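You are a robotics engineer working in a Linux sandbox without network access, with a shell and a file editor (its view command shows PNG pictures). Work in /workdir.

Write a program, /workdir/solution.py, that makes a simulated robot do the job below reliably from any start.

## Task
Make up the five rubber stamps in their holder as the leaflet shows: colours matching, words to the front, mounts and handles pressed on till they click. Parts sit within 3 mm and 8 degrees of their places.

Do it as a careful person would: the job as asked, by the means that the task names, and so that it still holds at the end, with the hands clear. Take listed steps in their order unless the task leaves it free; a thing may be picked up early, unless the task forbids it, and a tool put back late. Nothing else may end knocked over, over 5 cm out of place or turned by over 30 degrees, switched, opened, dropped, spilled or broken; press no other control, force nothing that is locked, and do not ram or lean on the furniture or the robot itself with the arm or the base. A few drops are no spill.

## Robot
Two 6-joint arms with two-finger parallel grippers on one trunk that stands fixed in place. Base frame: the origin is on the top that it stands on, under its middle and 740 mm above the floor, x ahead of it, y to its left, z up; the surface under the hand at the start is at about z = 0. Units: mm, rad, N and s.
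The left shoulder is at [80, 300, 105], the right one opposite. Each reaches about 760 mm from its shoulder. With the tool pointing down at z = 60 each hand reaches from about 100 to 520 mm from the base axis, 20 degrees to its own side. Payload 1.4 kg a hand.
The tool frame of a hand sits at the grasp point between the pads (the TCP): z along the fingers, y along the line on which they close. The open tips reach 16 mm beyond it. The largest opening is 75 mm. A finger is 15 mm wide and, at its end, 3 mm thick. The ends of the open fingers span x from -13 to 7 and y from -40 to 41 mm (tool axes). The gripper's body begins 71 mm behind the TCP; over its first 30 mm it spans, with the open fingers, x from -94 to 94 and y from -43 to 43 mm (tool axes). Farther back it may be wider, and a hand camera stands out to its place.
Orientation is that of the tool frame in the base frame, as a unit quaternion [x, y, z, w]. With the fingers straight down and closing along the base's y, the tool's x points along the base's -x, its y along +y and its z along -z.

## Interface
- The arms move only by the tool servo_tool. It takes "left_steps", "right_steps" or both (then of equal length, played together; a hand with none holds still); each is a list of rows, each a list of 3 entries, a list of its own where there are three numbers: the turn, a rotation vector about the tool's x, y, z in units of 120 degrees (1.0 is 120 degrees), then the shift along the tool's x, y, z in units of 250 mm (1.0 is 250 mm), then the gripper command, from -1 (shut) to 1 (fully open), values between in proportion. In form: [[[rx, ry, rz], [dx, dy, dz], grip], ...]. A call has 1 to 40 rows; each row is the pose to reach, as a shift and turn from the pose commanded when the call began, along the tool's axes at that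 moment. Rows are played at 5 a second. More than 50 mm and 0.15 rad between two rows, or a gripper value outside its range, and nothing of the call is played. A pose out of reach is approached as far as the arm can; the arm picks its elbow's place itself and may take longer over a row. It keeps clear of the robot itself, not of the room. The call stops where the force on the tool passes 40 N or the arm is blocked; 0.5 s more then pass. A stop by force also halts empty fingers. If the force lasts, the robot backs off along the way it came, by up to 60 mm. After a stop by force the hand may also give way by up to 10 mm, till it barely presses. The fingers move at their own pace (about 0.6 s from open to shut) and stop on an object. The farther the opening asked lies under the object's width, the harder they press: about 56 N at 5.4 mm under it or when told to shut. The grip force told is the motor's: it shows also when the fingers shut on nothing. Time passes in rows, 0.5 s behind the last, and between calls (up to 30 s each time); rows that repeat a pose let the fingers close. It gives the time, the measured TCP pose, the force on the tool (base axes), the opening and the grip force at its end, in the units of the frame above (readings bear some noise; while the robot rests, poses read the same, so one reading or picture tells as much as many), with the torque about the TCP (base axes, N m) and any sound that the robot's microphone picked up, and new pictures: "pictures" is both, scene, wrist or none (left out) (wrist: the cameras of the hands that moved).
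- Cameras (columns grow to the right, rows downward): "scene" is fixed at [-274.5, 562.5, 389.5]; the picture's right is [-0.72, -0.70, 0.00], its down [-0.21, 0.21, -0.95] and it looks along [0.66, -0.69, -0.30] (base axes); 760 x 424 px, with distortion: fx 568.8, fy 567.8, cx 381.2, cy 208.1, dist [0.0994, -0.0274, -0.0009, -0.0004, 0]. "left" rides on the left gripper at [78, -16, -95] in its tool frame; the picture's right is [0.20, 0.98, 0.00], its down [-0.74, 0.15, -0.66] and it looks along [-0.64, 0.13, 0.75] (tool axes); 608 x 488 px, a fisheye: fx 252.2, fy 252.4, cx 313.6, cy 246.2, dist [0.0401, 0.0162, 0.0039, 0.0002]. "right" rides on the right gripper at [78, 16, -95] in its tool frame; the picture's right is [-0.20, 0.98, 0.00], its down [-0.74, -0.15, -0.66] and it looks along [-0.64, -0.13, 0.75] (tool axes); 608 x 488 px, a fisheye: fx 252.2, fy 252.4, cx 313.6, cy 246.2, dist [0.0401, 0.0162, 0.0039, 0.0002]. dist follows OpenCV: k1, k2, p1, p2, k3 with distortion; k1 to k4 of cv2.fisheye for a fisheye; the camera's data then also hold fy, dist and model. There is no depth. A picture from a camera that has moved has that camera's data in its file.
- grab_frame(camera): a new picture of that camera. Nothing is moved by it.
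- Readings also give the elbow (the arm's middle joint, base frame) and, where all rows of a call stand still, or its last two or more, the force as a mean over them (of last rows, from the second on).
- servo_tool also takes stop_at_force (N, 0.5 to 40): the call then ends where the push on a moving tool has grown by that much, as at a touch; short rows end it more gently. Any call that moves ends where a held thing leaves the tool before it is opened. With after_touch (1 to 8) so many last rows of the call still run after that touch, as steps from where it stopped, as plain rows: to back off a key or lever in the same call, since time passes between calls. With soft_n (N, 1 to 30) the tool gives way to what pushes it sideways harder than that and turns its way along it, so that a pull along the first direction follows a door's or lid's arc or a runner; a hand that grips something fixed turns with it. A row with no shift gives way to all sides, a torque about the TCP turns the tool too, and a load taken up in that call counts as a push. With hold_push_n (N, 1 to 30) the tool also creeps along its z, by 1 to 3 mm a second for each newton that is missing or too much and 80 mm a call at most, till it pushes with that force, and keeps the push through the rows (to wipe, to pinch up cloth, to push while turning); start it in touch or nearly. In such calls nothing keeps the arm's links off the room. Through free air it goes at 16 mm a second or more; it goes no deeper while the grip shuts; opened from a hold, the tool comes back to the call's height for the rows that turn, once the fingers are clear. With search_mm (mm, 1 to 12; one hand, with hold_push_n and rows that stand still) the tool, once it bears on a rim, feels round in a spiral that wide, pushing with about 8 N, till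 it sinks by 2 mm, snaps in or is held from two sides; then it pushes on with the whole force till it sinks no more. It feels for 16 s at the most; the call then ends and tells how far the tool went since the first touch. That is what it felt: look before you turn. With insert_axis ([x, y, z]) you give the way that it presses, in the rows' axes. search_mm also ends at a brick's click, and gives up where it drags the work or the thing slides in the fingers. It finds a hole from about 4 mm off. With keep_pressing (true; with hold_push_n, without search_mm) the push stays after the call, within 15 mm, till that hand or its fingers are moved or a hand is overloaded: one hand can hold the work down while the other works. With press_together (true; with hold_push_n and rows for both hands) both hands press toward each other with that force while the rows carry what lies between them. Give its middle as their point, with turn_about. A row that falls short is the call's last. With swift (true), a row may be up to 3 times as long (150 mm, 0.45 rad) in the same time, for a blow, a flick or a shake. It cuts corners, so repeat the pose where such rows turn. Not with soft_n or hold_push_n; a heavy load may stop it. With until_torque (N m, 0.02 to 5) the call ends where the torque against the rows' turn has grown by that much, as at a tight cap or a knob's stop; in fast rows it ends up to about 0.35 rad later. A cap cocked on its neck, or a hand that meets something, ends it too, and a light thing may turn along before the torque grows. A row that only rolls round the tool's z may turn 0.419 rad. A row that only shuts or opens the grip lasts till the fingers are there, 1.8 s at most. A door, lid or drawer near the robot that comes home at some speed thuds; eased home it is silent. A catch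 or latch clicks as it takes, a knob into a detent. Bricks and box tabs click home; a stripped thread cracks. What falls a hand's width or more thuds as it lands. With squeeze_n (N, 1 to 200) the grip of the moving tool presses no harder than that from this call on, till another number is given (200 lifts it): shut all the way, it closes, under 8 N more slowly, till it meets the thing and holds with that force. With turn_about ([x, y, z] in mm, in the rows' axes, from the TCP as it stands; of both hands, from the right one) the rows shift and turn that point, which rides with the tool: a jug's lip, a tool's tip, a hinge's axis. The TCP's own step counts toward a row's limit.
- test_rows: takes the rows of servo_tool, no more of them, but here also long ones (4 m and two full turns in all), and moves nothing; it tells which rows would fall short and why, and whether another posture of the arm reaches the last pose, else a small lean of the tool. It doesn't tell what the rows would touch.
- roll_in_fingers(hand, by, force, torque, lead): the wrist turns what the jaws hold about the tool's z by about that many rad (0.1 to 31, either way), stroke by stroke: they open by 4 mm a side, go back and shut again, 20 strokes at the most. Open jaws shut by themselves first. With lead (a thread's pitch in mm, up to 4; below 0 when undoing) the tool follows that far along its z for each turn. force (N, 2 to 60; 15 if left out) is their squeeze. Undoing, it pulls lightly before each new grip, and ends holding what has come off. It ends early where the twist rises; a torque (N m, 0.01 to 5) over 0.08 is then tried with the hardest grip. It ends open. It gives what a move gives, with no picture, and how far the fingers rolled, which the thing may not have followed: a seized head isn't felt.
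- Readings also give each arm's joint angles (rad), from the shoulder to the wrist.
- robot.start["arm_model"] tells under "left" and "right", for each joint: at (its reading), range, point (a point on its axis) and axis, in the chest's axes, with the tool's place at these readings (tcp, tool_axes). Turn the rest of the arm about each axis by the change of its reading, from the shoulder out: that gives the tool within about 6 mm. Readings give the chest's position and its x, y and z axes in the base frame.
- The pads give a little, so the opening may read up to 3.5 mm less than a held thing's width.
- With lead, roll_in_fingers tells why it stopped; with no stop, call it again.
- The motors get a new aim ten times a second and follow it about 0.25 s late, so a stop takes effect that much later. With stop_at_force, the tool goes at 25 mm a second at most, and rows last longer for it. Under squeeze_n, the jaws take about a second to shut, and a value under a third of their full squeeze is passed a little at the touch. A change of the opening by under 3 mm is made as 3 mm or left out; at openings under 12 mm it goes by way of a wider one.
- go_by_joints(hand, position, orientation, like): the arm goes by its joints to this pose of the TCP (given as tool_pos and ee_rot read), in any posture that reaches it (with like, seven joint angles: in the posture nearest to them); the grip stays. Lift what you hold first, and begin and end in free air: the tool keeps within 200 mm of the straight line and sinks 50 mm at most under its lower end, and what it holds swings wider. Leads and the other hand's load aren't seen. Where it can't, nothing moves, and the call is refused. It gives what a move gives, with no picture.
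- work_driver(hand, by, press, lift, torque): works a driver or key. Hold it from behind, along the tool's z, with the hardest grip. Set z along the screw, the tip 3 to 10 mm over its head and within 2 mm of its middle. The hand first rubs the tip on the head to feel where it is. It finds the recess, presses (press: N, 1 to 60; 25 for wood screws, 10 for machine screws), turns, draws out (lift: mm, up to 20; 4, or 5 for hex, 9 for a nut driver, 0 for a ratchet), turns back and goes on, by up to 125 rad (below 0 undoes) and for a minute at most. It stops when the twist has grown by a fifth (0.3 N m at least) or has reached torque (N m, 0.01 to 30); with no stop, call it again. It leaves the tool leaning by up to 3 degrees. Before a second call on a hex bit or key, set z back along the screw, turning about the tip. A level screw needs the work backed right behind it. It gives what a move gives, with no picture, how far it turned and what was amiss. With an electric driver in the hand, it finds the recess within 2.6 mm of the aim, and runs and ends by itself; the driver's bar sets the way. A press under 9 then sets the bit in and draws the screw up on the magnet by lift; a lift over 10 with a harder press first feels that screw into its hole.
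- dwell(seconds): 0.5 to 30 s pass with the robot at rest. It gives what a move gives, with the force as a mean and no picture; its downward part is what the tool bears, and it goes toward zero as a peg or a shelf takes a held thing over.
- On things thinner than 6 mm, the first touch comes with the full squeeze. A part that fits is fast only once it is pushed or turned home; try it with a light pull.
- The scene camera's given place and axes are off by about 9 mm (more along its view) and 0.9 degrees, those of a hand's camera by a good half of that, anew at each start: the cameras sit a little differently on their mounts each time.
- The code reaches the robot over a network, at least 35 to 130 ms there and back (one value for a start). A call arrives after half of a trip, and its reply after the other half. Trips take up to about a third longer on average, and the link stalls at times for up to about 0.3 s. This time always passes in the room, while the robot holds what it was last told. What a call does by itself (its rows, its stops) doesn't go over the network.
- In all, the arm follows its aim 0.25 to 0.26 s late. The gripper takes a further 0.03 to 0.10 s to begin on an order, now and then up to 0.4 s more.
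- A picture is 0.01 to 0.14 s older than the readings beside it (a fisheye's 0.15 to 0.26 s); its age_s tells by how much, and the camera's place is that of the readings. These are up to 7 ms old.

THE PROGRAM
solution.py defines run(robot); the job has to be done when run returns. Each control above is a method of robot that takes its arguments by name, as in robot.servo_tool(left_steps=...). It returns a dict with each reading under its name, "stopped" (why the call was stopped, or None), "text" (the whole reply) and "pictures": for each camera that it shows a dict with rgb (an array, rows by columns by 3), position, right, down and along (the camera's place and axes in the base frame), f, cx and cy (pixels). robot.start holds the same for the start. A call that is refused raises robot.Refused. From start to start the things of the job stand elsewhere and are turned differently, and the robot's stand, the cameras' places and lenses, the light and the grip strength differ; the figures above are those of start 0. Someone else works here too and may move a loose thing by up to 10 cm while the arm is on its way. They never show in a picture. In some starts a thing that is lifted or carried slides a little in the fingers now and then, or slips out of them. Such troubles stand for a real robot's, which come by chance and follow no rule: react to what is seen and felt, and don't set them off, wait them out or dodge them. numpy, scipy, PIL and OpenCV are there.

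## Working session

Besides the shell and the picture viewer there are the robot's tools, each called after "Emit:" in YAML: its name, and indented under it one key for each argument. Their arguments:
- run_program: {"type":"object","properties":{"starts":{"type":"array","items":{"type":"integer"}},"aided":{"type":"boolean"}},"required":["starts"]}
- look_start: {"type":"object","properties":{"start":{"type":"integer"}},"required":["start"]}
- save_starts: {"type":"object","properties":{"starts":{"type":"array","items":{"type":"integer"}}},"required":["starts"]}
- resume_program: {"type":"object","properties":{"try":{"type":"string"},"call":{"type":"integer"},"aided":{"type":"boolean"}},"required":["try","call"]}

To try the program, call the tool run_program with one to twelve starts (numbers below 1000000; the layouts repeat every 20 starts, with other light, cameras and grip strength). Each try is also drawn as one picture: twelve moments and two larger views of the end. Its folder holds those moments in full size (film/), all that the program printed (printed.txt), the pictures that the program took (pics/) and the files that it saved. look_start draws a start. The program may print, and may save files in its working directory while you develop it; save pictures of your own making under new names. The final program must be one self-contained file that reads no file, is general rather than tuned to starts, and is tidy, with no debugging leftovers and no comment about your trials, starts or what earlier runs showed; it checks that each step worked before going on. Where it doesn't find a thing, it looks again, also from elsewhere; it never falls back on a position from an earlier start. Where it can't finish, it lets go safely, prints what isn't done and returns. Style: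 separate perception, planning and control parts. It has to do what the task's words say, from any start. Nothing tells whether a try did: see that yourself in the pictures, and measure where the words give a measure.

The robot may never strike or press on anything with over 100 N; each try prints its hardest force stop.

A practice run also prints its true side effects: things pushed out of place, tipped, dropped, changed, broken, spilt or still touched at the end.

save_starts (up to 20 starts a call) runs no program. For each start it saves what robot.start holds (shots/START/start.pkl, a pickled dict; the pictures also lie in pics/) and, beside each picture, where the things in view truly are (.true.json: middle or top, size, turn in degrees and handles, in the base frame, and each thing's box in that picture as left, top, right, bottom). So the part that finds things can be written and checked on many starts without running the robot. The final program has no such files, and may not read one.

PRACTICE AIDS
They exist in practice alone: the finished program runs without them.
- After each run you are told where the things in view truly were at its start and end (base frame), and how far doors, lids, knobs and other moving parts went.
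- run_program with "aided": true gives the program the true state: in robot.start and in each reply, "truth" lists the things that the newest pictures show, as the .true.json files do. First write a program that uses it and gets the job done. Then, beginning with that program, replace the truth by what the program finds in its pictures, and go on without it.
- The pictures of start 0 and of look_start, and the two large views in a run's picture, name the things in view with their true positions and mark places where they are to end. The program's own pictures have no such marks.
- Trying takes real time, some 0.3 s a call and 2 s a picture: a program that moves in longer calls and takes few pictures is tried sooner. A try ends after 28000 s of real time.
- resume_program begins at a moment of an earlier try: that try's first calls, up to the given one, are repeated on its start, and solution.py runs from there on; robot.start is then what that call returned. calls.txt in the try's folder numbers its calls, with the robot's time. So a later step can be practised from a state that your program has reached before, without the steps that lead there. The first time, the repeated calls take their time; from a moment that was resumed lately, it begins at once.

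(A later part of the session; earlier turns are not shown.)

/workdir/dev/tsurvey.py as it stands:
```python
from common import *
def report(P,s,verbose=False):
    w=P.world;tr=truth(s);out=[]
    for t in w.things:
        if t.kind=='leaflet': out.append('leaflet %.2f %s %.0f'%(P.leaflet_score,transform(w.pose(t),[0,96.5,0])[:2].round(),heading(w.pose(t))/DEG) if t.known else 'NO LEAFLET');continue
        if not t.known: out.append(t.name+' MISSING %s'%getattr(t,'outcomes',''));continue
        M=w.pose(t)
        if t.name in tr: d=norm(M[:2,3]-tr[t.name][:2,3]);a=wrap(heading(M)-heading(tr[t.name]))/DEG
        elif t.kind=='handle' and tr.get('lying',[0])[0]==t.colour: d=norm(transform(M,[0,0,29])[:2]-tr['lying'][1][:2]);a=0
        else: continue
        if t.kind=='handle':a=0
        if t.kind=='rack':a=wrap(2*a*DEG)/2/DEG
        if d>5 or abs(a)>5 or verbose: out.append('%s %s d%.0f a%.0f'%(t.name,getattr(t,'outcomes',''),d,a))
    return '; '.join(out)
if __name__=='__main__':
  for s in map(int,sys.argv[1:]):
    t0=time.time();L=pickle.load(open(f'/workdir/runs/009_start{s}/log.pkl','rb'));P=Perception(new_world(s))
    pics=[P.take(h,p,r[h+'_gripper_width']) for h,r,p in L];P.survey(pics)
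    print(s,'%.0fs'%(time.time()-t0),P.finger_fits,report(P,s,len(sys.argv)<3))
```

```bash
cd /workdir; cat src/i_job.py; cat dev/devrun.py
```

```text
# ======================================================================================
# Control: the job
# ======================================================================================

KINDS = ('die', 'mount', 'handle')
# Views over the table: bearing, radius, height and lean of the tool.
SURVEY = {
    'left': [(5, 170, 195, 22), (-30, 170, 195, 22), (-65, 170, 195, 22), (-100, 170, 195, 22), (-135, 170, 195, 22),
             (-60, 190, 260, 38), (10, 190, 260, 38)],
    'right': [(-60, 220, 195, 22), (-28, 220, 195, 22), (4, 220, 195, 22), (36, 220, 195, 22), (68, 220, 195, 22),
              (0, 240, 260, 38)],
}
GRIP_PLAY = spread((1.0, 1.5, 1.0), (1.5, 1.5, 2.0))
CREEP = spread(0.15, 0.3)
SLIDE = spread((3.5, 0.7, 3.5), (1.5, 7, 1.5))
NUDGE = spread((0.4, 0.4, 0), (0, 0, 0.15))
SHOVE = spread((8, 8, 0), (0, 0, 3))


class Job:
    def __init__(self, robot):
        self.world = World(make_things(), {side: inverse(side, read_pose(robot.start, side)) for side in SIDES})
        self.perception, self.planner = Perception(self.world), Planner(self.world)
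        self.arms = {side: Arm(robot, side, self.world) for side in SIDES}
        self.holder, self.rack, self.parts = self.perception.holder, self.perception.rack, self.perception.parts
        self.done = set()
        for side, arm in self.arms.items():
            self.perception.take(side, robot.start['pictures'][side], arm.width)

    # ---- getting about ----

    def refresh(self):
        """Return from older pictures to the arms as they stand now."""
        for side, arm in self.arms.items():
            self.world.set_joints(side, arm.joints)

    def swing(self, arm, joints):
        self.refresh()
        route = self.planner.route(arm.side, joints, arm.width) if joint_room(joints) > 0.01 else None
        if route is None:
            raise Setback('there is no clear path')
        for joints in route:
            arm.swing(joints)

    def park(self, arm):
        if np.abs(arm.joints - parked_joints(arm.side)).max() > 0.1:
            self.swing(arm, parked_joints(arm.side))

    def travel(self, arm, pose):
        self.park(self.arms[other_side(arm.side)])
        self.swing(arm, self.world.joints_for(arm.side, pose))

    def draw_in(self):
        """Before anything is known of the table, bring both hands in towards their bases."""
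        for side, arm in self.arms.items():
            height = max(arm.reading[2, 3], 140)
            arm.swing(inverse(side, polar_pose(side, arm.joints[0] / DEG, PARKED[side][1] + 20, height, 20)))

    # ---- looking ----

    def look(self, arm):
        return self.perception.take(arm.side, arm.snapshot(), arm.width)

    def survey(self, offset=0):
        """Look over the whole table with both wrists for whatever is not known."""
        pictures = []
        for side, arm in self.arms.items():
            self.park(self.arms[other_side(side)])
            for bearing, *rest in SURVEY[side]:
                with suppress(Setback):
                    self.swing(arm, inverse(side, polar_pose(side, bearing + offset, *rest)))
                    pictures.append(self.look(arm))
        self.perception.survey(pictures)
        self.refresh()

    def view(self, spot, leave_out, tried):
        """Take a close picture of a spot from a side not yet tried."""
        choice = self.planner.viewpoint(spot, leave_out, tried)
        if choice is None:
            raise Setback('there is no place to look from')
        arm = self.arms[choice[0]]
        self.travel(arm, choice[1])
        tried.append(self.world.camera_frame(arm.side).pose[:3, 3])
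        return self.look(arm)

    def locate(self, thing):
        """Make sure of where a loose thing lies, looking from more and more places."""
        tried = []
        for attempt in range(6):
            if attempt == 3:
                self.world.forget(thing)
            if not thing.known:
                self.survey(-12 * attempt % 30 - 15)
                continue
            picture = self.view(self.world.middle(thing), self.world.with_riders(thing), tried)
            if self.perception.confirm(thing, picture):
                return
        raise Setback('it is not to be found')

    # ---- taking and setting down ----

    def pick(self, part):
        """Take a part; returns the transfer that it is held for."""
        for _ in range(4):
            if not part.sure:
                self.locate(part)
            transfer, planned_for = self.planner.transfer(part), self.world.pose(part)
            if transfer is None:
                raise Setback('no hand can take it')
            arm = self.arms[transfer.side]
            self.travel(arm, approach(planned_for @ transfer.hold, PICK_RISE)[0])
            self.world.unsettle(part, NUDGE * (part.parent is None))
            if self.perception.confirm(part, self.look(arm)):
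                change = to_twist(inv(planned_for) @ self.world.pose(part))
                if norm(change[:3]) < 8 and norm(change[3:]) < 8 * DEG:
                    self.grip(arm, part, transfer.hold, transfer.width)
                    self.lift(arm, PICK_RISE)
                    return transfer
        raise Setback('it is not where it was seen')

    def grip(self, arm, part, hold, width):
        """From hovering over a part, go down round it and shut the fingers."""
        arm.opening = min(width + PICK_GAP, MAX_OPENING)
        above = moved(self.world.pose(part) @ hold, Z * PICK_RISE)
        arm.glide(above)
        self.perception.follow_all(self.look(arm), [part])
        tool = self.world.pose(part) @ hold
        arm.settle(moved(tool, Z * (PICK_RISE - 2)), 1.0, 2)
        arm.glide(moved(tool, Z), 5, 2 * TOUCH_FORCE)
        if arm.pose()[2, 3] - tool[2, 3] < 5:
            arm.settle(tool, 0.5, 3)
        if arm.pose()[2, 3] - tool[2, 3] > 2.5:
            part.sure = False
            raise Setback('the fingers did not get round it')
        arm.set_opening(0)
        if not -4 < arm.width - width < 2:
            part.sure = False
            raise Setback('the fingers did not close on it as they should')
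        self.world.hand_over(part, arm.side)
        self.world.unsettle(part, GRIP_PLAY)
        self.perception.centre_in_hand(part, hold)
        arm.least_width = arm.width - 6

    def lift(self, arm, rise):
        hover, above, _ = approach(arm.pose(), rise)
        arm.glide(above, 4)
        arm.glide(hover)

    def let_go(self, arm, part, onto, pose, rise):
        """Open the fingers on a part that rests in a pose, and draw them clear."""
        arm.least_width = None
        self.world.put(part, onto, pose, spread((4, 4, 0.1), (0.1, 0.1, 3)) if onto is None else spread(0.7, 1.5))
        arm.set_opening(arm.width + 1 + RELEASE_GAP)
        self.lift(arm, rise)
        arm.set_opening(MAX_OPENING)

    def check_hold(self, arm, part, onto=None):
        """See how a part sits in the fingers now, and where the thing under it is."""
        picture = self.look(arm)
        self.world.unsettle(part, CREEP)
        self.world.unsettle(self.holder, NUDGE)
        seen = self.perception.follow_all(picture, [self.holder, part])
        if seen[part] < 0 and not self.perception.follow_loosely(picture, part, SLIDE):
            raise Setback('it sits askew in the fingers')
        if onto is not None and seen[self.holder] <= 0 and not self.perception.follow_loosely(picture, self.holder, SHOVE):
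            self.holder.sure = False
            raise Setback('the holder is not where it was')

    def set_down(self, arm, part, goal):
        """Put the part in the hand on the table."""
        def tool():
            return goal @ inv(self.world.local_pose(part))

        self.travel(arm, approach(tool(), PICK_RISE)[0])
        with suppress(Setback):
            self.check_hold(arm, part)
        arm.read_again()
        arm.glide(moved(tool(), Z * 6))
        if not arm.glide(moved(tool(), -Z), 1.5, TOUCH_FORCE):
            arm.glide(moved(tool(), -Z), 1.5, TOUCH_FORCE)
        self.let_go(arm, part, None, settled(part, self.world.pose(part), resting_poses(part.kind, part.colour)), PICK_RISE)

    # ---- seating ----

    def seat(self, arm, part, onto, goal):
        """Lower the part in the hand into its pocket, onto its peg or into its hole."""
        depth = SEAT_DEPTH[part.kind]

        def tool(height):
            return self.world.pose(onto) @ goal @ shift(z=height) @ inv(self.world.local_pose(part))

        def offset():
            return (inv(self.world.pose(onto) @ goal) @ self.world.pose(part))[:3, 3]

        self.travel(arm, approach(tool(0), depth + 10)[0])
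        self.check_hold(arm, part, onto)
        arm.glide(tool(depth + 10))
        for _ in range(8):
            arm.glide(tool(depth + 6))
            for _ in range(3):
                arm.settle(tool(depth + 3), 0.3)
                self.check_hold(arm, part, onto)
                if norm(offset()[:2]) < 0.5:
                    break
            for height in (depth - 2, 0.5):
                if arm.glide(tool(height), 1.5, TOUCH_FORCE):
                    break
            if offset()[2] < depth - 2.7:
                return
            arm.glide(tool(depth + 9), 4)
        raise Setback('it does not go in')

    def press_home(self, arm):
        """Press on what the hand holds until it clicks. Returns whether it did."""
        for force in (15, 24, 30, 30):
            if not arm.clicks:
                arm.press(force)
        return arm.clicks > 0

    def check_seated(self, arm, part):
        """Look whether a part sits in its place, from elsewhere if need be."""
        onto, seat = self.planner.seat_of(part)
        picture, tried = self.look(arm), []
        while not self.perception.is_seated(picture, part, seat):
            if len(tried) == 2:
                return False
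            picture = self.view(self.world.middle(part), [part], tried)
        return True

    def press_again(self, part):
        """Take a seated part anew from above and press it."""
        onto, seat = self.planner.seat_of(part)
        grasp = self.planner.in_place(part)
        if grasp is None:
            raise Setback('no hand can press it')
        arm = self.arms[grasp.side]
        self.travel(arm, approach(self.world.pose(part) @ grasp.hold, PICK_RISE)[0])
        self.perception.follow_all(self.look(arm))
        arm.clicks = 0
        self.grip(arm, part, grasp.hold, grasp.width)
        self.finish_part(arm, part, onto, self.world.local_pose_in(part, onto))

    def finish_part(self, arm, part, onto, goal):
        """Press a seated part home, let go of it and check it."""
        clicked = part.kind == 'die' or self.press_home(arm)
        self.let_go(arm, part, onto, goal, SEAT_DEPTH[part.kind] + 10)
        if not self.check_seated(arm, part):
            self.lose(part)
            raise Setback('it is not in its place')
        if clicked:
            self.done.add(part)

    def advance(self, part):
        """Take the next step with a part."""
        if not self.holder.sure:
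            self.locate(self.holder)
        if part.parent is self.planner.seat_of(part)[0]:
            return self.press_again(part)
        transfer = self.pick(part)
        arm = self.arms[transfer.side]
        if transfer.onto is None:
            return self.set_down(arm, part, transfer.goal)
        arm.clicks = 0
        self.seat(arm, part, transfer.onto, transfer.goal)
        self.finish_part(arm, part, transfer.onto, transfer.goal)

    # ---- when something goes wrong ----

    def lose(self, part):
        """A part has fallen near where it was last; it may lie any way up."""
        spot = self.world.middle(part) * (1, 1, 0)
        self.world.put(part, None, shift(*spot) @ resting_poses(part.kind, part.colour)[0], ON_TABLE)
        part.sure, part.tumbled = False, True

    def recover(self, part):
        """Leave both hands empty, open and clear of things."""
        for arm in self.arms.values():
            if part.parent == arm.side and arm.width > arm.least_width:
                with suppress(Setback):
                    self.rise_clear(arm)
                    place = self.planner.to_table(part, *self.planner.as_held(part, arm.width))
                    if place:
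                        self.set_down(arm, part, place.goal)
            if part.parent == arm.side:
                self.lose(part)
            arm.least_width = None
            if arm.opening < MAX_OPENING:
                arm.set_opening(max(arm.opening, arm.width + RELEASE_GAP))
                self.rise_clear(arm)
                arm.set_opening(MAX_OPENING)

    def rise_clear(self, arm):
        with suppress(Setback):
            self.lift(arm, PICK_RISE)

    def install(self, part):
        setbacks = 0
        for _ in range(10):
            if part in self.done or setbacks == 4:
                return
            try:
                self.advance(part)
            except Setback as setback:
                print(f'{part.name}: {setback}')
                setbacks += 1
                self.recover(part)

    def run(self):
        self.draw_in()
        self.survey()
        for kind in KINDS:
            for _ in range(2):
                for part in self.parts:
                    below = self.planner.seat_of(part)[0]
                    if part.kind == kind and (below is self.holder or below in self.done):
                        self.install(part)
        for arm in self.arms.values():
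            with suppress(Setback):
                self.park(arm)
        missing = [part.name for part in self.parts if part not in self.done]
        print('Not done: ' + ', '.join(missing) if missing else 'All five stamps are made up.')


def run(robot):
    Job(robot).run()
"""Runs S.Job with logging: log.txt (steps), looks.pkl (pictures + world before each), vNNN.jpg."""
from common import *
import traceback,inspect
from tsurvey import report
def run(robot):
    start=int(os.getcwd().split('start')[-1].split('_')[0]);f=open('log.txt','w');lk=open('looks.pkl','wb');T0=time.time();n=[0,0];last=[None]
    def log(*a): print(*a,file=f,flush=True)
    S.LOG=log
    class Spy:
        start=robot.start;Refused=robot.Refused
        def __getattr__(s,k):
            def call(**a):
                r=getattr(robot,k)(**a);n[1]+=1;Spy.last=r
                extra=[l for l in r['text'].split('\n') if l and not l.startswith(('left','right','chest','time','head pan','picture'))] if k!='grab_frame' else []
                if extra or r.get('stopped'): log('   call',n[1],k,r.get('stopped'),[e[:110] for e in extra if e not in str(r.get('stopped'))])
                return r
            return call
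    def flush():
        if last[0] is None: return
        i,p,tag=last[0];last[0]=None;fs={t:x for t,x in p.fits.items() if x}
        cv2.imwrite('v%03d.jpg'%i,draw(p,fs.values()),[1,80])
        if tag!='survey': log('  look',i,p.side[0],tag,' '.join('%s:%d/%d'%(''.join(w[0] for w in t.name.split()).upper() if not t.colour else t.kind[0]+t.colour[0],x.matched,x.seen) for t,x in fs.items()))
    class J(Job):
        def look(s,arm):
            flush();d=arm.snapshot();w=s.world;sv=w.save();nm=lambda p:p.name if isinstance(p,Thing) else p
            fr=inspect.stack()[1:4];tag=fr[0].function if fr[0].function not in('view','check_hold') else fr[0].function+'<'+fr[1].function
            pickle.dump(dict(i=n[0],call=n[1],tag=tag,side=arm.side,data={k:(cv2.imencode('.png',v)[1] if k=='rgb' else v) for k,v in d.items()},width=arm.width,state=sv[0],cov=sv[1].astype('f4'),joints=sv[2],ff=dict(s.perception.finger_fits),part=getattr(s,'cur',None),
                things=[dict(parent=nm(t.parent),anchor=t.anchor,sure=t.sure,tumbled=t.tumbled) for t in w.things]),lk);lk.flush()
            p=s.perception.take(arm.side,d,arm.width);last[0]=(n[0],p,tag);n[0]+=1;return p
        def survey(s,*a):
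            super().survey(*a);flush();log('survey',report(s.perception,start),[(h,(s.world.error((h,'joints'))/DEG).round(1).tolist()) for h in SIDES],s.perception.finger_fits)
        def advance(s,part):
            flush();s.cur=part.name;log('==',part.name,'call',n[1],'t %.0f real %.0f'%(Spy.last.get('time',0),time.time()-T0));s.ctx=None
            try: return super().advance(part)
            except Setback as e: flush();log('  !! SETBACK',part.name,e);raise
        def grip(s,arm,part,hold,width):
            flush();P=s.world.pose(part)@hold;log('  grip',arm.side,P[:3,3].round(),'lean %.0f'%np.degrees(np.arccos(-P[2,2])),'w',width,'hold',hold[:3,3].round(1),'room %.2f'%joint_room(s.world.joints_for(arm.side,P)))
            super().grip(arm,part,hold,width);flush();s.h=hold;log('  gripped',arm.width,'inhand',s.inh(part))
        def inh(s,part): return (to_twist(s.h@s.world.local_pose(part))/[1,1,1,DEG,DEG,DEG]).round(1)
        def rel(s):
            arm,part,onto,goal=s.ctx;return (to_twist(inv(s.world.pose(onto)@goal)@s.world.pose(part))/[1,1,1,DEG,DEG,DEG]).round(1)
        def check_hold(s,arm,part,onto=None):
            b=s.rel() if s.ctx else ''
            try: super().check_hold(arm,part,onto)
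            finally: flush();log('    before',b,'after',s.rel() if s.ctx else '','inhand',s.inh(part),'w',arm.width,'play',(s.world.error((arm.side,'play'))/DEG).round(2),'q',(arm.joints/DEG).round(2))
        def seat(s,arm,part,onto,goal):
            s.ctx=(arm,part,onto,goal);super().seat(arm,part,onto,goal);log('  seated',s.rel())
        def let_go(s,arm,part,onto,pose,rise):
            log('  let_go',onto and onto.name,s.world.pose(part)[:3,3].round(1),'clicks',arm.clicks);s.ctx=None;super().let_go(arm,part,onto,pose,rise)
        def check_seated(s,arm,part):
            r=super().check_seated(arm,part);flush();log('  check',r,(to_twist(inv(s.planner.seat_of(part)[1])@s.world.local_pose(part))/[1,1,1,DEG,DEG,DEG]).round(1));return r
    job=J(Spy());job.ctx=None
    for arm in job.arms.values():
        def wrap_(arm=arm,play=arm.play):
            def p(poses,**o):
                q0=arm.joints.copy();r=play(poses,**o)
                if job.ctx and job.ctx[1].parent==arm.side and len(poses)<12 and job.rel()[2]<16: log('     ',n[1],'n%d'%len(poses),{k:v for k,v in o.items() if k!='insert_axis'} or '',job.rel(),'F',arm.force,'STOP' if r else '')
                return r
            arm.play=p
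        wrap_()
    try: job.run()
    except BaseException: log(traceback.format_exc());raise
    finally: flush();log('END real %.0f calls %d looks %d'%(time.time()-T0,n[1],n[0]));print('real %.0f calls %d looks %d'%(time.time()-T0,n[1],n[0]))
```

```bash
cd /workdir; cat src/g_planning.py
```

```text
# ======================================================================================
# Planning
# ======================================================================================

# Spheres as x, y, z and radius: round the links in their own frames, and round the robot's post.
LINK_SPHERES = {2: np.array([(0, 0, 0, 42), (60, 0, 60, 36), (120, 0, 60, 34), (180, 0, 60, 34)]),
                3: np.array([(0, 0, 0, 44), (45, 0, -65, 38)]), 4: np.array([(0, 0, 0, 50)])}
UPPER_ARM_SPHERES = np.array([(0, 0, z, 42) for z in range(0, 264, 55)])
POST_SPHERES = np.array([(0, 0, z, 60) for z in (0, 20, 40)] + [(0, 0, 75, 52), (0, 0, 105, 44)]
                        + [(-0.42 * rise, 0, 105 + rise, 32) for rise in range(30, 480, 30)])
FINGER_TIPS = np.array([(-7.25, 0, 13.4), (6.3, 0, 15.4), (7.3, 0, 15.1)])
TIP_HEIGHT = 4.5
SEAT_DEPTH = {'die': POCKET_DEPTH, 'mount': DIE_PEG, 'handle': HANDLE_PEG}
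PICK_RISE, HOVER = 14.0, 25.0
PICK_GAP, RELEASE_GAP = 14.0, 8.0
TRAVEL_FLOOR, TRAVEL_MARGIN = 18.0, 14.0
STAGING_COST = 4.0
ARM_COST = {'left': 1.5, 'right': 0.0}
PARKED = {'left': (5, 170, 195, 22), 'right': (-28, 220, 195, 22)}

# Grasps of a part: tool poses in the part's frame, the widths between the fingers, and how awkward they are.
Grasps = namedtuple('Grasps', 'hold width cost')
# A move of a part to a pose in the frame of `onto`, which is None for the table.
Transfer = namedtuple('Transfer', 'side hold width onto goal cost')


def other_side(side):
    return SIDES[side == SIDES[0]]


def polar_pose(side, bearing, radius, height, lean):
    """The tool pointing down and leaning outward, at a bearing in degrees from the arm's base."""
    return (shift(*ARM_BASE[side][:2]) @ turn(Z, np.multiply(bearing, DEG)) @ shift(radius, 0, height)
            @ turn(Y, -np.multiply(lean, DEG)) @ DOWN)


def parked_joints(side):
    return inverse(side, polar_pose(side, *PARKED[side]))


def lean_cost(tool):
    return (np.arccos(np.clip(-tool[..., 2, 2], -1, 1)) / (20 * DEG)) ** 2


def approach(tool, rise):
    """The poses on the way to a tool pose: hovering, straight above it, and there."""
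    above = moved(tool, Z * rise)
    return np.stack([above @ shift(z=-HOVER), above, tool])


def hand_spheres(side):
    """Spheres round a shut hand in the tool's frame, and how each moves along y as the fingers open."""
    finger = []
    for z in (14.5, 8, 0, -10, -22, -35, -48, -60):
        back = np.interp(z, (-40, 13.4), (-53.5, -7.25))
        thickness = np.interp(z, (-55, -46, -12.2, 15), (25, 21.5, 7.5, 2.6))
        finger += [(7.3, 0, z, 0), (7.3, thickness, z, 0), (back / 2, thickness / 2 + 1.3, z, 0), (back, 1.3, z, 0)]
    camera_y = camera_mount(side)[1, 3]
    body = [(x, y, -86, 15) for x in (-80, -55, -30, -8) for y in (-31, 0, 31)]
    body += [(84, camera_y, -101, 24), (50, camera_y, -108, 20), (15, 0, -112, 22), (-44, 0, -115, 36)]
    spheres = np.r_[finger, np.multiply(finger, (1, -1, 1, 1)), body]
    return spheres, np.repeat([0.5, -0.5, 0], (len(finger), len(finger), len(body)))


def corner_points(shape):
    steps = np.array(np.meshgrid((-1, 0, 1), (-1, 0, 1), (-1, 1))).reshape(3, -1).T
    return np.concatenate([transform(box, steps * half) for box, half in shape.boxes])


class Clearance:
    """How far one arm, with what it carries, stays from everything else; the other arm is taken as parked."""

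    def __init__(self, world, side, leave_out=(), other_joints=None):
        self.world, self.side = world, side
        load = [thing for thing in world.things if thing.known and thing.parent == side and thing not in leave_out]
        self.boxes = world.boxes([*leave_out, *load])
        self.hand, self.opens = hand_spheres(side)
        for thing in load:
            points = transform(world.local_pose(thing), corner_points(thing.shape))
            self.hand, self.opens = np.r_[self.hand, np.c_[points, 0 * points[:, 0]]], np.r_[self.opens, 0 * points[:, 0]]
        other = other_side(side)
        frames = world.true_frames(other, parked_joints(other) if other_joints is None else other_joints)
        hand = hand_spheres(other)[0]
        pieces = [(1, UPPER_ARM_SPHERES), *LINK_SPHERES.items(), (6, hand[hand[:, 3] > 0]), (6, np.array([(-10, 0, -25, 55)]))]
        self.spheres = np.concatenate(
            [POST_SPHERES, [(*ARM_BASE[base][:2], z, 50) for base in SIDES for z in (20, 60, 100)]]
            + [np.c_[transform(frames[i], spheres[:, :3]), spheres[:, 3] + 12] for i, spheres in pieces])

    def at(self, joints, opening):
        """For each row of readings, the distance to things and the height of the lowest point."""
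        frames = self.world.true_frames(self.side, joints)
        hand = self.hand[:, :3] + Y * (self.opens * np.reshape(opening, (-1, 1)))[..., None]
        points = np.concatenate([transform(frames[6], hand)] + [transform(frames[i], s[:, :3]) for i, s in LINK_SPHERES.items()], 1)
        radii = np.concatenate([self.hand[:, 3]] + [spheres[:, 3] for spheres in LINK_SPHERES.values()])
        gaps = cdist(points.reshape(-1, 3), self.spheres[:, :3]) - self.spheres[:, 3]
        gaps = np.minimum(gaps.min(1).reshape(points.shape[:2]), self.near(points[:, radii == 0], points[:, radii > 0], radii))
        return (gaps - radii).min(1), (points[..., 2] - radii).min(1)

    def near(self, fine, coarse, radii):
        """Distances to the boxes, leaving out those that are far from all the points."""
        distances = np.zeros((len(fine), len(radii)))
        for points, columns, reach in ((fine, radii == 0, 30), (coarse, radii > 0, 80)):
            low, high = points.min((0, 1)) - reach, points.max((0, 1)) + reach
            close = [(box, half) for box, half in self.boxes
                     if (np.abs(box[:3, 3] - (low + high) / 2) < np.abs(box[:3, :3]) @ half + (high - low) / 2).all()]
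            distances[:, columns] = Boxes(close).distance(points)
        return distances


def grasps_of(part, pose):
    """The ways to take a part that has this pose, with the fingers coming from above."""
    axes, upright = pose[:3, :3].T, pose[2, 2] > 0.9
    if part.kind == 'handle':
        middle, half, floor = transform(pose, KNOB_MIDDLE), np.zeros(3), None
        across = turn(axes[2], np.arange(0, 180, 15) * DEG)[:, :3, :3] @ axes[0] if upright else [unit(np.cross(Z, axes[2]))]
        closings = [(axis, KNOB_WIDTH) for axis in across]
    else:
        box, half = part.shape.boxes[0]
        middle = transform(pose, box[:3, 3])
        floor = middle[2] - np.abs(axes[:, 2]) @ half
        closings = [(axis, 2 * size) for axis, size in zip(axes, half) if abs(axis[2]) < 0.6]
    found = []
    for (axis, width), sign in product(closings, (-1, 1)):
        along = unit(np.cross(sign * axis, -Z))
        straight = make_pose(np.c_[along, sign * axis, np.cross(along, sign * axis)])
        length, tall = np.abs(axes @ along) @ half, np.abs(axes[:, 2]) @ half
        leans = (0, 7, 14, 22, 30, 37, 44, -10, -20, -30, -37, -44)
        offsets = (0,) if floor is None else (0, -0.35, 0.35, -0.7, 0.7)
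        skews = (0, -18, 18) if floor is not None and upright else (0,)
        heights = (TIP_HEIGHT,) if upright or floor is None else (TIP_HEIGHT, max(tall - 3, TIP_HEIGHT))
        for lean, offset, skew_by, height in product(leans, offsets, skews, heights):
            if skew_by and lean < 30:
                continue
            tool = (make_pose(position=middle + along * offset * length) @ turn(Z, skew_by * DEG) @ straight
                    @ turn(Y, -lean * DEG) @ shift(z=-7 if floor is None else -11))
            lowest = transform(tool, FINGER_TIPS)[:, 2].min()
            tool[2, 3] += max(TIP_HEIGHT - lowest, 0) if floor is None else floor + height - lowest
            cost = (offset * length / 7) ** 2 + 12 * bool(skew_by) + 20 * axis[2] ** 2
            found.append((inv(pose) @ tool, width, cost))
    return Grasps(*map(np.array, zip(*found)))


class Planner:
    """Chooses grasps, places and paths in the world as it is known."""

    def __init__(self, world):
        self.world = world
        self.holder = world.things[0]

    def seat_of(self, part):
        """What a part belongs on, and its pose there."""
        if part.kind == 'die':
            return self.holder, shift(POCKET_X[part.colour], 0, HOLDER_SIZE[2] - POCKET_DEPTH)
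        kind, height = ('die', DIE_HEIGHT) if part.kind == 'mount' else ('mount', MOUNT_HEIGHT - HANDLE_PEG)
        return next(thing for thing in self.world.things if (thing.kind, thing.colour) == (kind, part.colour)), shift(z=height)

    def seat_goals(self, part):
        """The same, with every way that the part may be turned there."""
        onto, seat = self.seat_of(part)
        return onto, seat @ turn(Z, np.arange(0, 360, 15 if part.kind == 'handle' else 360) * DEG)

    # ---- how well an arm gets to a pose ----

    def reach_cost(self, side, tool, rise):
        """The cost of nearing the joints' limits and of leaning, which weighs more at a seat."""
        room = joint_room(self.world.joints_for(side, approach(tool, rise))).min(0)
        cost = (np.maximum(0.25 - room, 0) / 0.09) ** 2 + lean_cost(tool) * (1 if rise == PICK_RISE else 3)
        return np.where(room > 0.04, cost, np.inf)

    def crowding_cost(self, clearance, tool, rise, opening):
        """For tool poses in reach, the cost of coming close to things on the way there."""
        cost = np.zeros(len(tool))
        for poses, width in zip(approach(tool, rise), (MAX_OPENING, opening, opening)):
            gap, height = clearance.at(self.world.joints_for(clearance.side, poses), np.minimum(width, MAX_OPENING))
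            cost = np.maximum(cost, np.where((gap > 2) & (height > 3), (np.maximum(8 - gap, 0) / 2.5) ** 2, np.inf))
        return cost

    def pick_costs(self, side, part, pose, grasps):
        tools = pose @ grasps.hold
        cost = grasps.cost + self.reach_cost(side, tools, PICK_RISE)
        ok = np.isfinite(cost)
        if ok.any():
            cost[ok] += self.crowding_cost(Clearance(self.world, side, [part]), tools[ok], PICK_RISE, grasps.width[ok] + PICK_GAP)
        return cost

    def place_cost(self, clearance, part, onto, goal, hold, width):
        """The cost of putting a part down with one grasp."""
        tool, rise = (self.world.pose(onto) @ goal @ hold)[None], self.rise(part, onto)
        cost = self.reach_cost(clearance.side, tool, rise)[0]
        if np.isfinite(cost):
            lift = 0 if onto is None else 8
            cost += self.crowding_cost(clearance, moved(tool, Z * lift), rise - lift, width + RELEASE_GAP)[0]
            tips = transform(goal @ hold, FINGER_TIPS)[:, 2].min() - goal[2, 3]
            cost += np.inf if onto is self.holder and tips < 2.5 else 0
        return cost

    @staticmethod
    def rise(part, onto):
        return PICK_RISE if onto is None else SEAT_DEPTH[part.kind] + 10

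    # ---- moving a part ----

    def cheapest(self, part, grasps, costs, onto, goals, goal_costs):
        """The best pair of a grasp and a goal; `costs` holds those of the grasps for each arm."""
        best = None
        for side, cost in costs.items():
            own, cost = select(grasps, np.isfinite(cost)), cost[np.isfinite(cost)]
            own, cost = select(own, np.argsort(cost)[:300]), np.sort(cost)[:300]
            if not len(cost) or not len(goals):
                continue
            clearance, base = Clearance(self.world, side, [part]), cost + goal_costs[:, None]
            total = base + self.reach_cost(side, (self.world.pose(onto) @ goals)[:, None] @ own.hold, self.rise(part, onto))
            for _ in range(200):
                i, k = np.unravel_index(total.argmin(), total.shape)
                if total[i, k] >= (best.cost if best else np.inf):
                    break
                total[i, k] = np.inf
                full = base[i, k] + self.place_cost(clearance, part, onto, goals[i], own.hold[k], own.width[k])
                if full < (best.cost if best else np.inf):
                    best = Transfer(side, own.hold[k], own.width[k], onto, goals[i], full)
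        return best

    def to_seat(self, part, grasps, costs):
        onto, goals = self.seat_goals(part)
        return self.cheapest(part, grasps, {side: cost + grasps.cost for side, cost in costs.items()}, onto, goals, np.zeros(len(goals)))

    def free_spots(self, part):
        """Bare spots of the table, within the outline of the arms' bases and the things on it."""
        others = [thing for thing in self.world.things if thing.known and thing is not part]
        corners = [self.world.pose(thing)[:2, 3] for thing in others] + [base[:2] for base in ARM_BASE.values()]
        spots = np.array([(x, y, 0.0) for x in range(130, 480, 28) for y in range(-560, 300, 28)])
        room = Boxes(self.world.boxes([part])).distance(spots + 10 * Z)
        keep = (Delaunay(corners).find_simplex(spots[:, :2]) >= 0) & (room > 48)
        return spots[keep], (np.maximum(80 - room[keep], 0) / 20) ** 2

    def to_table(self, part, grasps, costs):
        """The best place to set a part down so that it can be taken to its seat from there."""
        spots, spot_costs = self.free_spots(part)
        here = self.world.pose(part)
        spot_costs += norm(spots - here[:3, 3], axis=1) / 400 + norm(spots - self.world.pose(self.holder)[:3, 3], axis=1) / 400
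        spots, spot_costs = spots[np.argsort(spot_costs)[:60]], np.sort(spot_costs)[:60]
        places = (make_pose(position=spots)[:, None] @ turn(Z, np.arange(0, 360, 30) * DEG)).reshape(-1, 4, 4)
        usual, *others = resting_poses(part.kind, part.colour)
        cost = np.repeat(spot_costs, 12) + STAGING_COST
        onward = cost + self.onward_costs(part, places @ usual)
        best = self.cheapest(part, grasps, costs, None, places @ usual, onward) if len(places) else None
        for rest in others if not best and here[2, 2] < 0.5 else ():
            if abs(rest[2, 2]) < 0.1 and rest[2, :3] @ here[2, :3] < 0.9:
                turned = self.cheapest(part, grasps, costs, None, places @ rest, cost + 60 + rest[2, 3])
                best = min(filter(None, (best, turned)), key=lambda transfer: transfer.cost, default=None)
        return best

    def onward_costs(self, part, poses):
        """Roughly what it will cost to take a part from each of these poses to its seat."""
        grasps = grasps_of(part, resting_poses(part.kind, part.colour)[0])
        onto, goals = self.seat_goals(part)
        costs = np.full(len(poses), 60.0)
        for side in SIDES:
            tools = (self.world.pose(onto) @ goals)[:, None] @ grasps.hold
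            there = 2 * grasps.cost + self.reach_cost(side, tools, self.rise(part, onto)).min(0) + ARM_COST[side]
            best = np.argsort(there)[:16]
            costs = np.minimum(costs, (there[best] + self.reach_cost(side, poses[:, None] @ grasps.hold[best], PICK_RISE)).min(1))
        return costs

    def transfer(self, part):
        """The next move for a part that lies somewhere: to its seat, or to a better place first."""
        pose = self.world.pose(part)
        grasps = grasps_of(part, pose)
        costs = {side: self.pick_costs(side, part, pose, grasps) + ARM_COST[side] for side in SIDES}
        direct = self.to_seat(part, grasps, costs)
        if direct and direct.cost < STAGING_COST + 2:
            return direct
        return min(filter(None, (direct, self.to_table(part, grasps, costs))), key=lambda transfer: transfer.cost, default=None)

    def in_place(self, part):
        """The best grasp to press on a part where it is, or None."""
        pose = self.world.pose(part)
        grasps = grasps_of(part, pose)
        costs = {side: self.pick_costs(side, part, pose, grasps) + 2 * (grasps.cost + lean_cost(pose @ grasps.hold)) for side in SIDES}
        side = min(SIDES, key=lambda side: costs[side].min() + ARM_COST[side])
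        best = costs[side].argmin()
        return Transfer(side, *select(grasps, best)[:2], None, None, costs[side][best]) if np.isfinite(costs[side][best]) else None

    def as_held(self, part, width):
        """The grasp that a part has in the hand now, and its cost for that hand."""
        return Grasps(inv(self.world.local_pose(part))[None], np.array([width]), np.zeros(1)), {part.parent: np.zeros(1)}

    # ---- moving an empty hand ----

    def viewpoint(self, spot, leave_out, tried):
        """An arm and a tool pose for a close, open look at a spot, away from the eyes already tried."""
        blockers, options = Boxes(self.world.boxes(leave_out)), []
        around = spot + np.array([(0, 0, 0), (18, 0, 0), (-18, 0, 0), (0, 18, 0), (0, -18, 0)])
        for side in SIDES:
            bearing = np.arctan2(*(spot - ARM_BASE[side])[1::-1])
            swing, lean, distance = (grid.ravel() for grid in np.meshgrid((0, -35, 35, -70, 70), (0, 14, 28, 40), (175, 215, 270, 340)))
            turns = turn(Z, bearing + swing * DEG) @ turn(Y, -lean * DEG) @ DOWN
            eyes = spot - distance[:, None] * (turns[:, :3, :3] @ unit(np.array([-0.36, 0, 0.93])))
            tools = make_pose(position=eyes) @ turns @ shift(*-camera_mount(side)[:3, 3])
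            joints = self.world.joints_for(side, tools)
            ok = joint_room(joints) > 0.08
            if ok.any():
                gap, height = Clearance(self.world, side).at(joints[ok], MAX_OPENING)
                ok[ok] = (gap > 18) & (height > 40)
            for i in np.flatnonzero(ok):
                cost = distance[i] + 1.5 * lean[i] + 0.3 * abs(swing[i]) + 20 * (side == 'left') + 300 * blockers.hide(eyes[i], around).mean()
                options.append((cost + sum(max(0, 300 - 2.5 * norm(eyes[i] - eye)) for eye in tried), side, tools[i]))
        return min(options, key=lambda option: option[0])[1:] if options else None

    def route(self, side, goal, opening):
        """Readings of the joints that lead to the goal by straight moves with room to spare, or None."""
        ends = np.array([self.world.joints[side], goal])
        raised = []
        for joints in (*ends, ends.mean(0)):
            tool, outward = self.world.true_frames(side, joints)[-1], turn(Z, joints[0])[:3, 0]
            for rise, inward, lean in product((15, 35, 60, 95), (0, 45), (0, 15)):
                turned = turn(np.cross(outward, Z), lean * DEG) @ tool
                raised.append(make_pose(turned[:3, :3], tool[:3, 3] + Z * rise - outward * inward))
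        bearing, radius, height = (grid.ravel() for grid in np.meshgrid(np.arange(-140, 141, 20), (200, 310), (130, 190)))
        ring = inverse(side, polar_pose(side, bearing, radius, height, 20))
        ring[:, 5] = ends[:, 5].mean()
        vias = np.r_[self.world.joints_for(side, np.array(raised)), ring]
        vias = vias[joint_room(vias) > 0.05]
        clearance = Clearance(self.world, side, (), self.world.joints[other_side(side)])

        def spare(joints):
            gap, lowest = clearance.at(joints, opening)
            return np.minimum(gap, lowest - TRAVEL_FLOOR)

        def is_clear(start, end):
            joints = np.linspace(start, end, int(np.abs(end - start).sum() / 0.035) + 2)
            away = cdist(forward(side, joints)[:, :3, 3], places[:2])
            return (spare(joints) > np.minimum((at_ends - 1 + 0.1 * away).min(1), TRAVEL_MARGIN)).all()

        nodes = np.r_[ends, vias[spare(vias) > TRAVEL_MARGIN]]
        places, at_ends = forward(side, nodes)[:, :3, 3], spare(ends)
        lengths, checked = cdist(places, places) + 40 * cdist(nodes, nodes) + 30, set()
        while True:
            before = dijkstra(lengths, indices=1, return_predecessors=True)[1]
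            if before[0] < 0:
                return None
            path = [0]
            while path[-1] != 1:
                path.append(before[path[-1]])
            for a, b in zip(path, path[1:]):
                if (a, b) not in checked and not is_clear(nodes[a], nodes[b]):
                    lengths[a, b] = lengths[b, a] = np.inf
                    break
                checked.add((a, b))
            else:
                return nodes[path[1:]]
```

```bash
cd /workdir; ls runs; sed -n 1,70p runs/012_start8/log.txt | cut -c1-260; cat dev/common.py
```

```text
002_start1
003_start0
004_start0
005_start19
006_start0
006_start11
006_start8
007_start11
008_start14
009_start20
009_start21
009_start25
009_start27
009_start29
009_start32
009_start33
009_start35
009_start36
009_start37
009_start38
009_start39
010_start0
011_start14
011_start8
012_start8
survey leaflet 3.10 [ 606. -199.] -93; red die [61, 61, 80, 50] d7 a-2; white die [46, 48, -8, -9] d7 a-0; blue mount [91, 91, 92, 90] d6 a0; red mount [133, 131, 137, 124] d6 a1; green mount [101, 101, 101, 33] d6 a1; white mount [123, 123, 118, 119] d8 a1 [(
== blue die call 43 t 0 real 55
  look 13 r view<locate H:91/115 db:30/42 R:45/45 L:13/13 dy:48/59 hr:52/54 hy:23/33
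  look 14 r pick H:52/54 db:62/70 dg:12/15 dy:66/68
  grip right [197. -50.  20.] lean 0 w 56.0 hold [ 0.   0.  19.9] room 0.56
  look 15 r grip db:68/70 H:45/46 dy:64/65
  gripped 54.9 inhand [-0.  -0.4  0.2 -0.1 -0.  -0. ]
  look 16 r check_hold<check_hold H:185/202 db:45/56 R:71/71 L:9/12 dr:23/47 dg:47/49 dy:63/71 hy:22/24 hw:45/52
    before [-1.3 -0.5 41.6 -0.1  0.7  0. ] after [-1.3 -2.4 43.6  7.   0.7  0.2] inhand [ 0.5 -2.6  2.4  6.8  0.1 -0.2] w 54.9 play [ 0.09 -0.03 -0.05 -0.03  0.11 -0.03] q [35.95 25.79 84.11 73.56 89.17 32.71]
      62 n3  [ 0.8 -1.5 14.6  0.1 -0.6 -0.5] F [-1.6  0.3 -0.1] 
      63 n2  [-1.1  1.6 13.2  0.3  0.4 -0.1] F [1.1 1.1 0.9] 
      64 n2 {'stop_at_force': 16.0} [ 0.5 -0.2  7.3 -0.3  0.1  0.1] F [ 0.7  0.1 -1. ] 
      65 n2 {'stop_at_force': 16.0} [ 0.5 -0.3  7.4 -0.3  0.   0.1] F [-1.   0.7 -0.8] 
      66 n2 {'stop_at_force': 16.0} [-0.  -0.6  7.7 -0.3  0.   0.2] F [-1.3 -0.7  0. ] 
      67 n2 {'stop_at_force': 16.0} [-0.1 -0.1  7.5 -0.1  0.1 -0.1] F [ 1.5 -0.5  0.3] 
  look 17 r check_hold<check_hold H:165/190 db:55/56 R:69/70 dr:20/38 dg:34/37 dy:46/47 hw:27/35
    before [-0.1 -0.1  7.5 -0.1  0.1 -0.1] after [-0.6  0.3  7.1  0.5  0.  -0.1] inhand [ 0.5 -2.6  2.6  7.2  0.  -0.3] w 54.9 play [-0.    0.02 -0.04 -0.16  0.09  0.01] q [34.17 33.82 81.76 74.01 85.8  30.82]
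      70 n2 {'stop_at_force': 16.0} [-0.4  0.3  8.3  0.3 -0.  -0.2] F [-1.4 -0.4 -1. ] 
      71 n2 {'stop_at_force': 16.0} [-0.1  0.6  8.3  0.1  0.1 -0.3] F [-0.6 -0.3 -0.8] 
      72 n2 {'stop_at_force': 16.0} [ 0.6  0.2  8.3 -0.  -0.   0.3] F [-1.4 -0.3 -0.4] 
      73 n2 {'stop_at_force': 16.0} [ 0.3 -0.   8.2 -0.  -0.   0.3] F [ 1.   0.2 -0.3] 
  look 18 r check_hold<check_hold H:162/189 db:55/56 R:69/70 dr:22/37 dg:39/41 dy:45/47 hb:38/40 hw:30/36
    before [ 0.3 -0.   8.2 -0.  -0.   0.3] after [-0.2 -0.   8.2  0.3 -0.1  0.2] inhand [ 0.5 -2.6  2.6  7.2 -0.1 -0.4] w 54.9 play [ 0.01  0.02 -0.03 -0.21  0.09  0.04] q [34.14 34.16 81.13 74.85 85.63 30.3 ]
      76 n5 {'stop_at_force': 8.0} [-0.5 -0.8  5.6  0.  -0.3 -0.1] F [-1.  -0.1  2. ] 
      77 n5 {'stop_at_force': 8.0} [-0.1  0.2  5.5  0.1  0.3 -0.3] F [1.5 0.9 5.3] 
      78 n4  [ 0.6 -1.4  5.8 -0.4 -0.1 -0.1] F [-0.8 -0.4 -0.2] 
      79 n2  [ 0.8 -0.4  8.9 -0.3 -0.3 -0.1] F [-2.4 -1.3 -1.9] 
      80 n2 {'stop_at_force': 16.0} [-1.1  0.6  8.5  0.  -0.   0.2] F [ 1.   0.7 -1. ] 
      81 n2 {'stop_at_force': 16.0} [ 1.  -0.2  8.   0.  -0.   0. ] F [ 1.3  1.5 -1.1] 
      82 n2 {'stop_at_force': 16.0} [ 0.2 -0.6  7.8  0.  -0.   0. ] F [ 0.1 -0.6 -0.7] 
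      83 n2 {'stop_at_force': 16.0} [ 0.2 -0.7  7.8  0.  -0.   0.2] F [ 0.9  0.1 -0.8] 
  look 19 r check_hold<check_hold H:163/187 db:55/56 R:69/70 dr:21/38 dg:38/42 dy:45/47 hb:38/40 hw:29/36
    before [ 0.2 -0.7  7.8  0.  -0.   0.2] after [ 0.2 -0.2  7.9  0.1 -0.2 -0. ] inhand [ 0.5 -2.6  2.7  7.2 -0.2 -0.5] w 54.9 play [-0.03  0.01 -0.02 -0.15  0.08  0.04] q [34.13 34.07 81.41 74.61 85.54 30.28]
      86 n5 {'stop_at_force': 8.0} [-0.4  0.6  7.   0.  -0.1 -0. ] F [-1.3 -0.4  0.5] 
      87 n6 {'stop_at_force': 8.0} [-0.1  0.7  5.6 -0.  -0.1 -0.2] F [1.5 1.3 5.1] 
      88 n4  [ 0.8 -0.2  5.9 -0.2  0.   0.1] F [1.4 1.7 0.3] 
      89 n2  [ 0.5 -0.9  8.  -0.3 -0.1  0.2] F [-0.2  0.6 -0.5] 
      90 n2 {'stop_at_force': 16.0} [-0.4 -0.3  8.6 -0.2  0.  -0. ] F [-0.1  0.7 -0.3] 
      91 n2 {'stop_at_force': 16.0} [-0.7  0.3  8.4  0.1  0.2 -0. ] F [1.2 0.4 0.2] 
      92 n2 {'stop_at_force': 16.0} [-0.2  0.3  8.5  0.1  0.  -0. ] F [ 0.7 -0.1 -0.8] 
      93 n2 {'stop_at_force': 16.0} [-0.2  0.2  8.5  0.2  0.1 -0. ] F [ 1.1  0.6 -0.2] 
  look 20 r check_hold<check_hold H:163/186 db:55/56 R:69/70 dr:21/37 dg:36/41 dy:46/47 hb:39/41 hw:29/36
    before [-0.2  0.2  8.5  0.2  0.1 -0. ] after [-0.2  0.4  8.5  0.2 -0.   0.1] inhand [ 0.5 -2.7  2.7  7.2 -0.3 -0.4] w 54.9 play [-0.05 -0.   -0.03 -0.11  0.06  0.01] q [34.07 34.   81.34 74.54 85.41 30.22]
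      96 n5 {'stop_at_force': 8.0} [ 0.7 -0.5  6.2  0.1 -0.1  0. ] F [0.6 0.1 0.5] 
      97 n5 {'stop_at_force': 8.0} [ 0.2 -0.   5.9  0.2  0.   0. ] F [ 1.  -0.1  3.1] 
      98 n4  [ 0.3 -0.7  6.7  0.1 -0.1  0. ] F [-1.3 -0.4 -0.8] 
      99 n2  [-0.3  0.4 10.2  0.   0.   0. ] F [-0.2 -0.5 -0.2] 
      100 n2 {'stop_at_force': 16.0} [-0.3  0.6 10.5 -0.1  0.1 -0.1] F [-0.9 -1.4  0.2] 
      101 n2 {'stop_at_force': 16.0} [-0.4  0.3  8.4  0.   0.1 -0.1] F [1.  1.2 0. ] 
      102 n2 {'stop_at_force': 16.0} [ 0.2 -0.5  7.  -0.1 -0.   0. ] F [0.2 0.8 0.2] 
      103 n2 {'stop_at_force': 16.0} [ 0.2 -0.5  7.  -0.1 -0.   0. ] F [-0.2  0.1 -0.1] 
  look 21 r check_hold<check_hold H:161/187 db:55/56 R:69/69 dr:20/38 dg:36/41 dy:46/47 hb:33/36 hw:25/32
    before [ 0.2 -0.5  7.  -0.1 -0.   0. ] after [-0.  -0.7  6.8  0.1 -0.   0.2] inhand [ 0.5 -2.7  2.7  7.3 -0.3 -0.4] w 54.9 play [ 0.    0.   -0.02 -0.12  0.06  0.01] q [34.05 34.08 81.66 74.33 85.3  30.18]
      106 n2 {'stop_at_force': 16.0} [ 0.1 -0.4  7.3  0.  -0.   0. ] F [-0.5 -0.4 -1.1] 
      107 n2 {'stop_at_force': 16.0} [-0.7  0.6  8.7  0.1  0.1  0.2] F [-0.7 -1.5 -0.7] 
      108 n2 {'stop_at_force': 16.0} [-0.4  0.8  8.6  0.1  0.1  0. ] F [-0.5 -0.3 -0.3] 
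      109 n2 {'stop_at_force': 16.0} [ 0.2 -0.1  8.8 -0.  -0.1 -0.2] F [-0.2  0.2 -0.7] 
  look 22 r check_hold<check_hold H:159/187 db:55/56 R:68/68 dr:21/39 dg:41/44 dy:44/47 hb:36/40 hw:27/35
    before [ 0.2 -0.1  8.8 -0.  -0.1 -0.2] after [-0.2 -0.6  8.5  0.1 -0.1 -0. ] inhand [ 0.6 -2.6  2.7  7.4 -0.3 -0.3] w 54.9 play [ 0.06 -0.01 -0.04 -0.13  0.05  0.02] q [33.96 34.09 81.27 74.86 85.31 30.54]
      112 n2 {'stop_at_force': 16.0} [-0.2 -0.3  8.7  0.1 -0.1 -0.2] F [0.2 0.4 0.1] 
      113 n2 {'stop_at_force': 16.0} [ 0.1 -0.9  7.  -0.2 -0.2  0.3] F [-1.4 -0.2 -0.7] 
      114 n2 {'stop_at_force': 16.0} [ 0.3 -0.6  7.  -0.2 -0.2 -0.1] F [-0.6 -0.8  0.3] 
      115 n2 {'stop_at_force': 16.0} [ 0.7  0.1  7.3 -0.2  0.   0. ] F [-0.1  0.   0.7] 
  look 23 r check_hold<check_hold H:161/186 db:54/56 R:69/69 dr:16/40 dg:41/44 dy:45/47 hb:35/38 hw:24/32
    before [ 0.7  0.1  7.3 -0.2  0.   0. ] after [ 0.5 -0.3  7.  -0.2 -0.1  0.1] inhand [ 0.5 -2.6  2.7  7.4 -0.3 -0.3] w 54.9 play [ 0.1   0.   -0.   -0.12  0.06  0.03] q [33.75 34.45 81.14 74.89 85.09 30.07]
      118 n4 {'stop_at_force': 8.0} [ 0.6  0.   6.1 -0.2  0.   0.1] F [0.7 0.6 0.5] 
      119 n5 {'stop_at_force': 8.0} [-0.  -0.1  5.9  0.2  0.1  0.1] F [1.1 1.3 3.4] 
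      120 n4  [ 0.1 -0.8  6.6 -0.3 -0.1  0.2] F [-1.2 -1.3 -0.2] 
      121 n2  [-0.4  0.9  8.4 -0.   0.1 -0.2] F [-0.3 -0.3  0.5] 
      122 n2 {'stop_at_force': 16.0} [-0.3  0.8  8.2  0.2 -0.1  0. ] F [0.8 0.3 0.7] 
import sys;sys.path.insert(0,'/workdir/dev')
import pickle,json,glob,time,os
from S import *
import S
np.set_printoptions(precision=2,suppress=True,linewidth=200)
WORD=dict(received='blue',urgent='red',copy='green',paid='yellow',void='white')
def truth(start):
    d={}
    for f in glob.glob(f'/workdir/shots/{start%20}/pics/*.true.json'):
        for t in json.load(open(f))['things']: d[t['name']]=t
    out={}
    for n,t in d.items():
        w=n.split();c=t['centre'];M=shift(c[0],c[1],0)@turn(Z,t['yaw']*DEG)
        if w[-1]=='holder': out['holder']=M
        elif w[-1]=='die': out[w[0]+' die']=M
        elif w[-1]=='mount': out[WORD[w[0]]+' mount']=M
        elif w[-1]=='handle':
            if t['tilt']<10: out[w[0]+' handle']=M@shift(z=6)
            else: out['lying']=(w[0],np.array(c),t['yaw'])
    for k,c in enumerate(('red','yellow','white','blue','green')):
        if c+' handle' in out and ('rack' not in out or c=='white'): out['rack']=out[c+' handle']@shift(-(k-2)*62,0,-6)
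    return out
def draw(pic,fits,scale=2,gain=True):
    im=pic.rgb[:380,:,::-1];im=np.clip(im*max(1,min(4,170/np.percentile(im,85))),0,255).astype(np.uint8)
    im=cv2.resize(im,None,fx=scale,fy=scale,interpolation=cv2.INTER_CUBIC)
    for f in fits:
        e,px,n,off,res,c=f.detail
        for p,r,cc in zip(px+n*(off-res)[:,None],res,c):
            cv2.circle(im,tuple(np.int32(((p+.5)*scale-.5)*16)),14,(0,255,0) if abs(r)<.9 and cc>.02 else (255,0,255),-1,16,4)
    return im[::-1,::-1].copy()
def grid(ims,cols,out='/workdir/pics/m.png'):
    ims=list(ims)
    while len(ims)%cols: ims.append(ims[0]*0)
    cv2.imwrite(out,np.vstack([np.hstack(ims[i:i+cols]) for i in range(0,len(ims),cols)]))
def newthings():
    t=[Thing('holder','',holder_shape()),Thing('rack','',rack_shape())]
    for c in COLOURS: t+=[Thing('die',c,die_shape(c)),Thing('mount',c,mount_shape(c)),Thing('handle',c,HandleShape(c))]
    return t

def start_of(s): return pickle.load(open(f'/workdir/shots/{s%20}/start.pkl','rb'))
def read_joints(r,side): return inverse(side,make_pose(Rotation.from_quat(r[side+'_ee_rot']).as_matrix(),r[side+'_tool_pos']))
def new_world(s): st=start_of(s);return World(make_things(),{h:read_joints(st,h) for h in SIDES})
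SHOW=np.array([(200,230,245),(255,80,0),(0,0,255),(0,170,0),(0,220,255),(255,255,255),(90,160,220),(30,70,130),(200,150,130),(120,70,60),(0,0,0)],np.uint8)
def classes(pic):
    e=evidence(pic.colour[:380,:,None],np.arange(len(MATERIALS)));im=SHOW[e.argmax(-1)];im[e.max(-1)<0]=(255,0,255);im[pic.usable[:380]==0]=90
    return im[::-1,::-1].copy()
```

```bash
cd /workdir; python - <<'E'
import cv2,numpy as np
ims=[cv2.imread('runs/012_start8/v%03d.jpg'%i) for i in (15,16,17,19)]
print(ims[0].shape)
ims=[cv2.resize(im[100:560,300:900],None,fx=1.3,fy=1.3) for im in ims]
cv2.imwrite('pics/m.png',np.vstack([np.hstack(ims[:2]),np.hstack(ims[2:])]))
E
```

```text
(760, 1216, 3)
```

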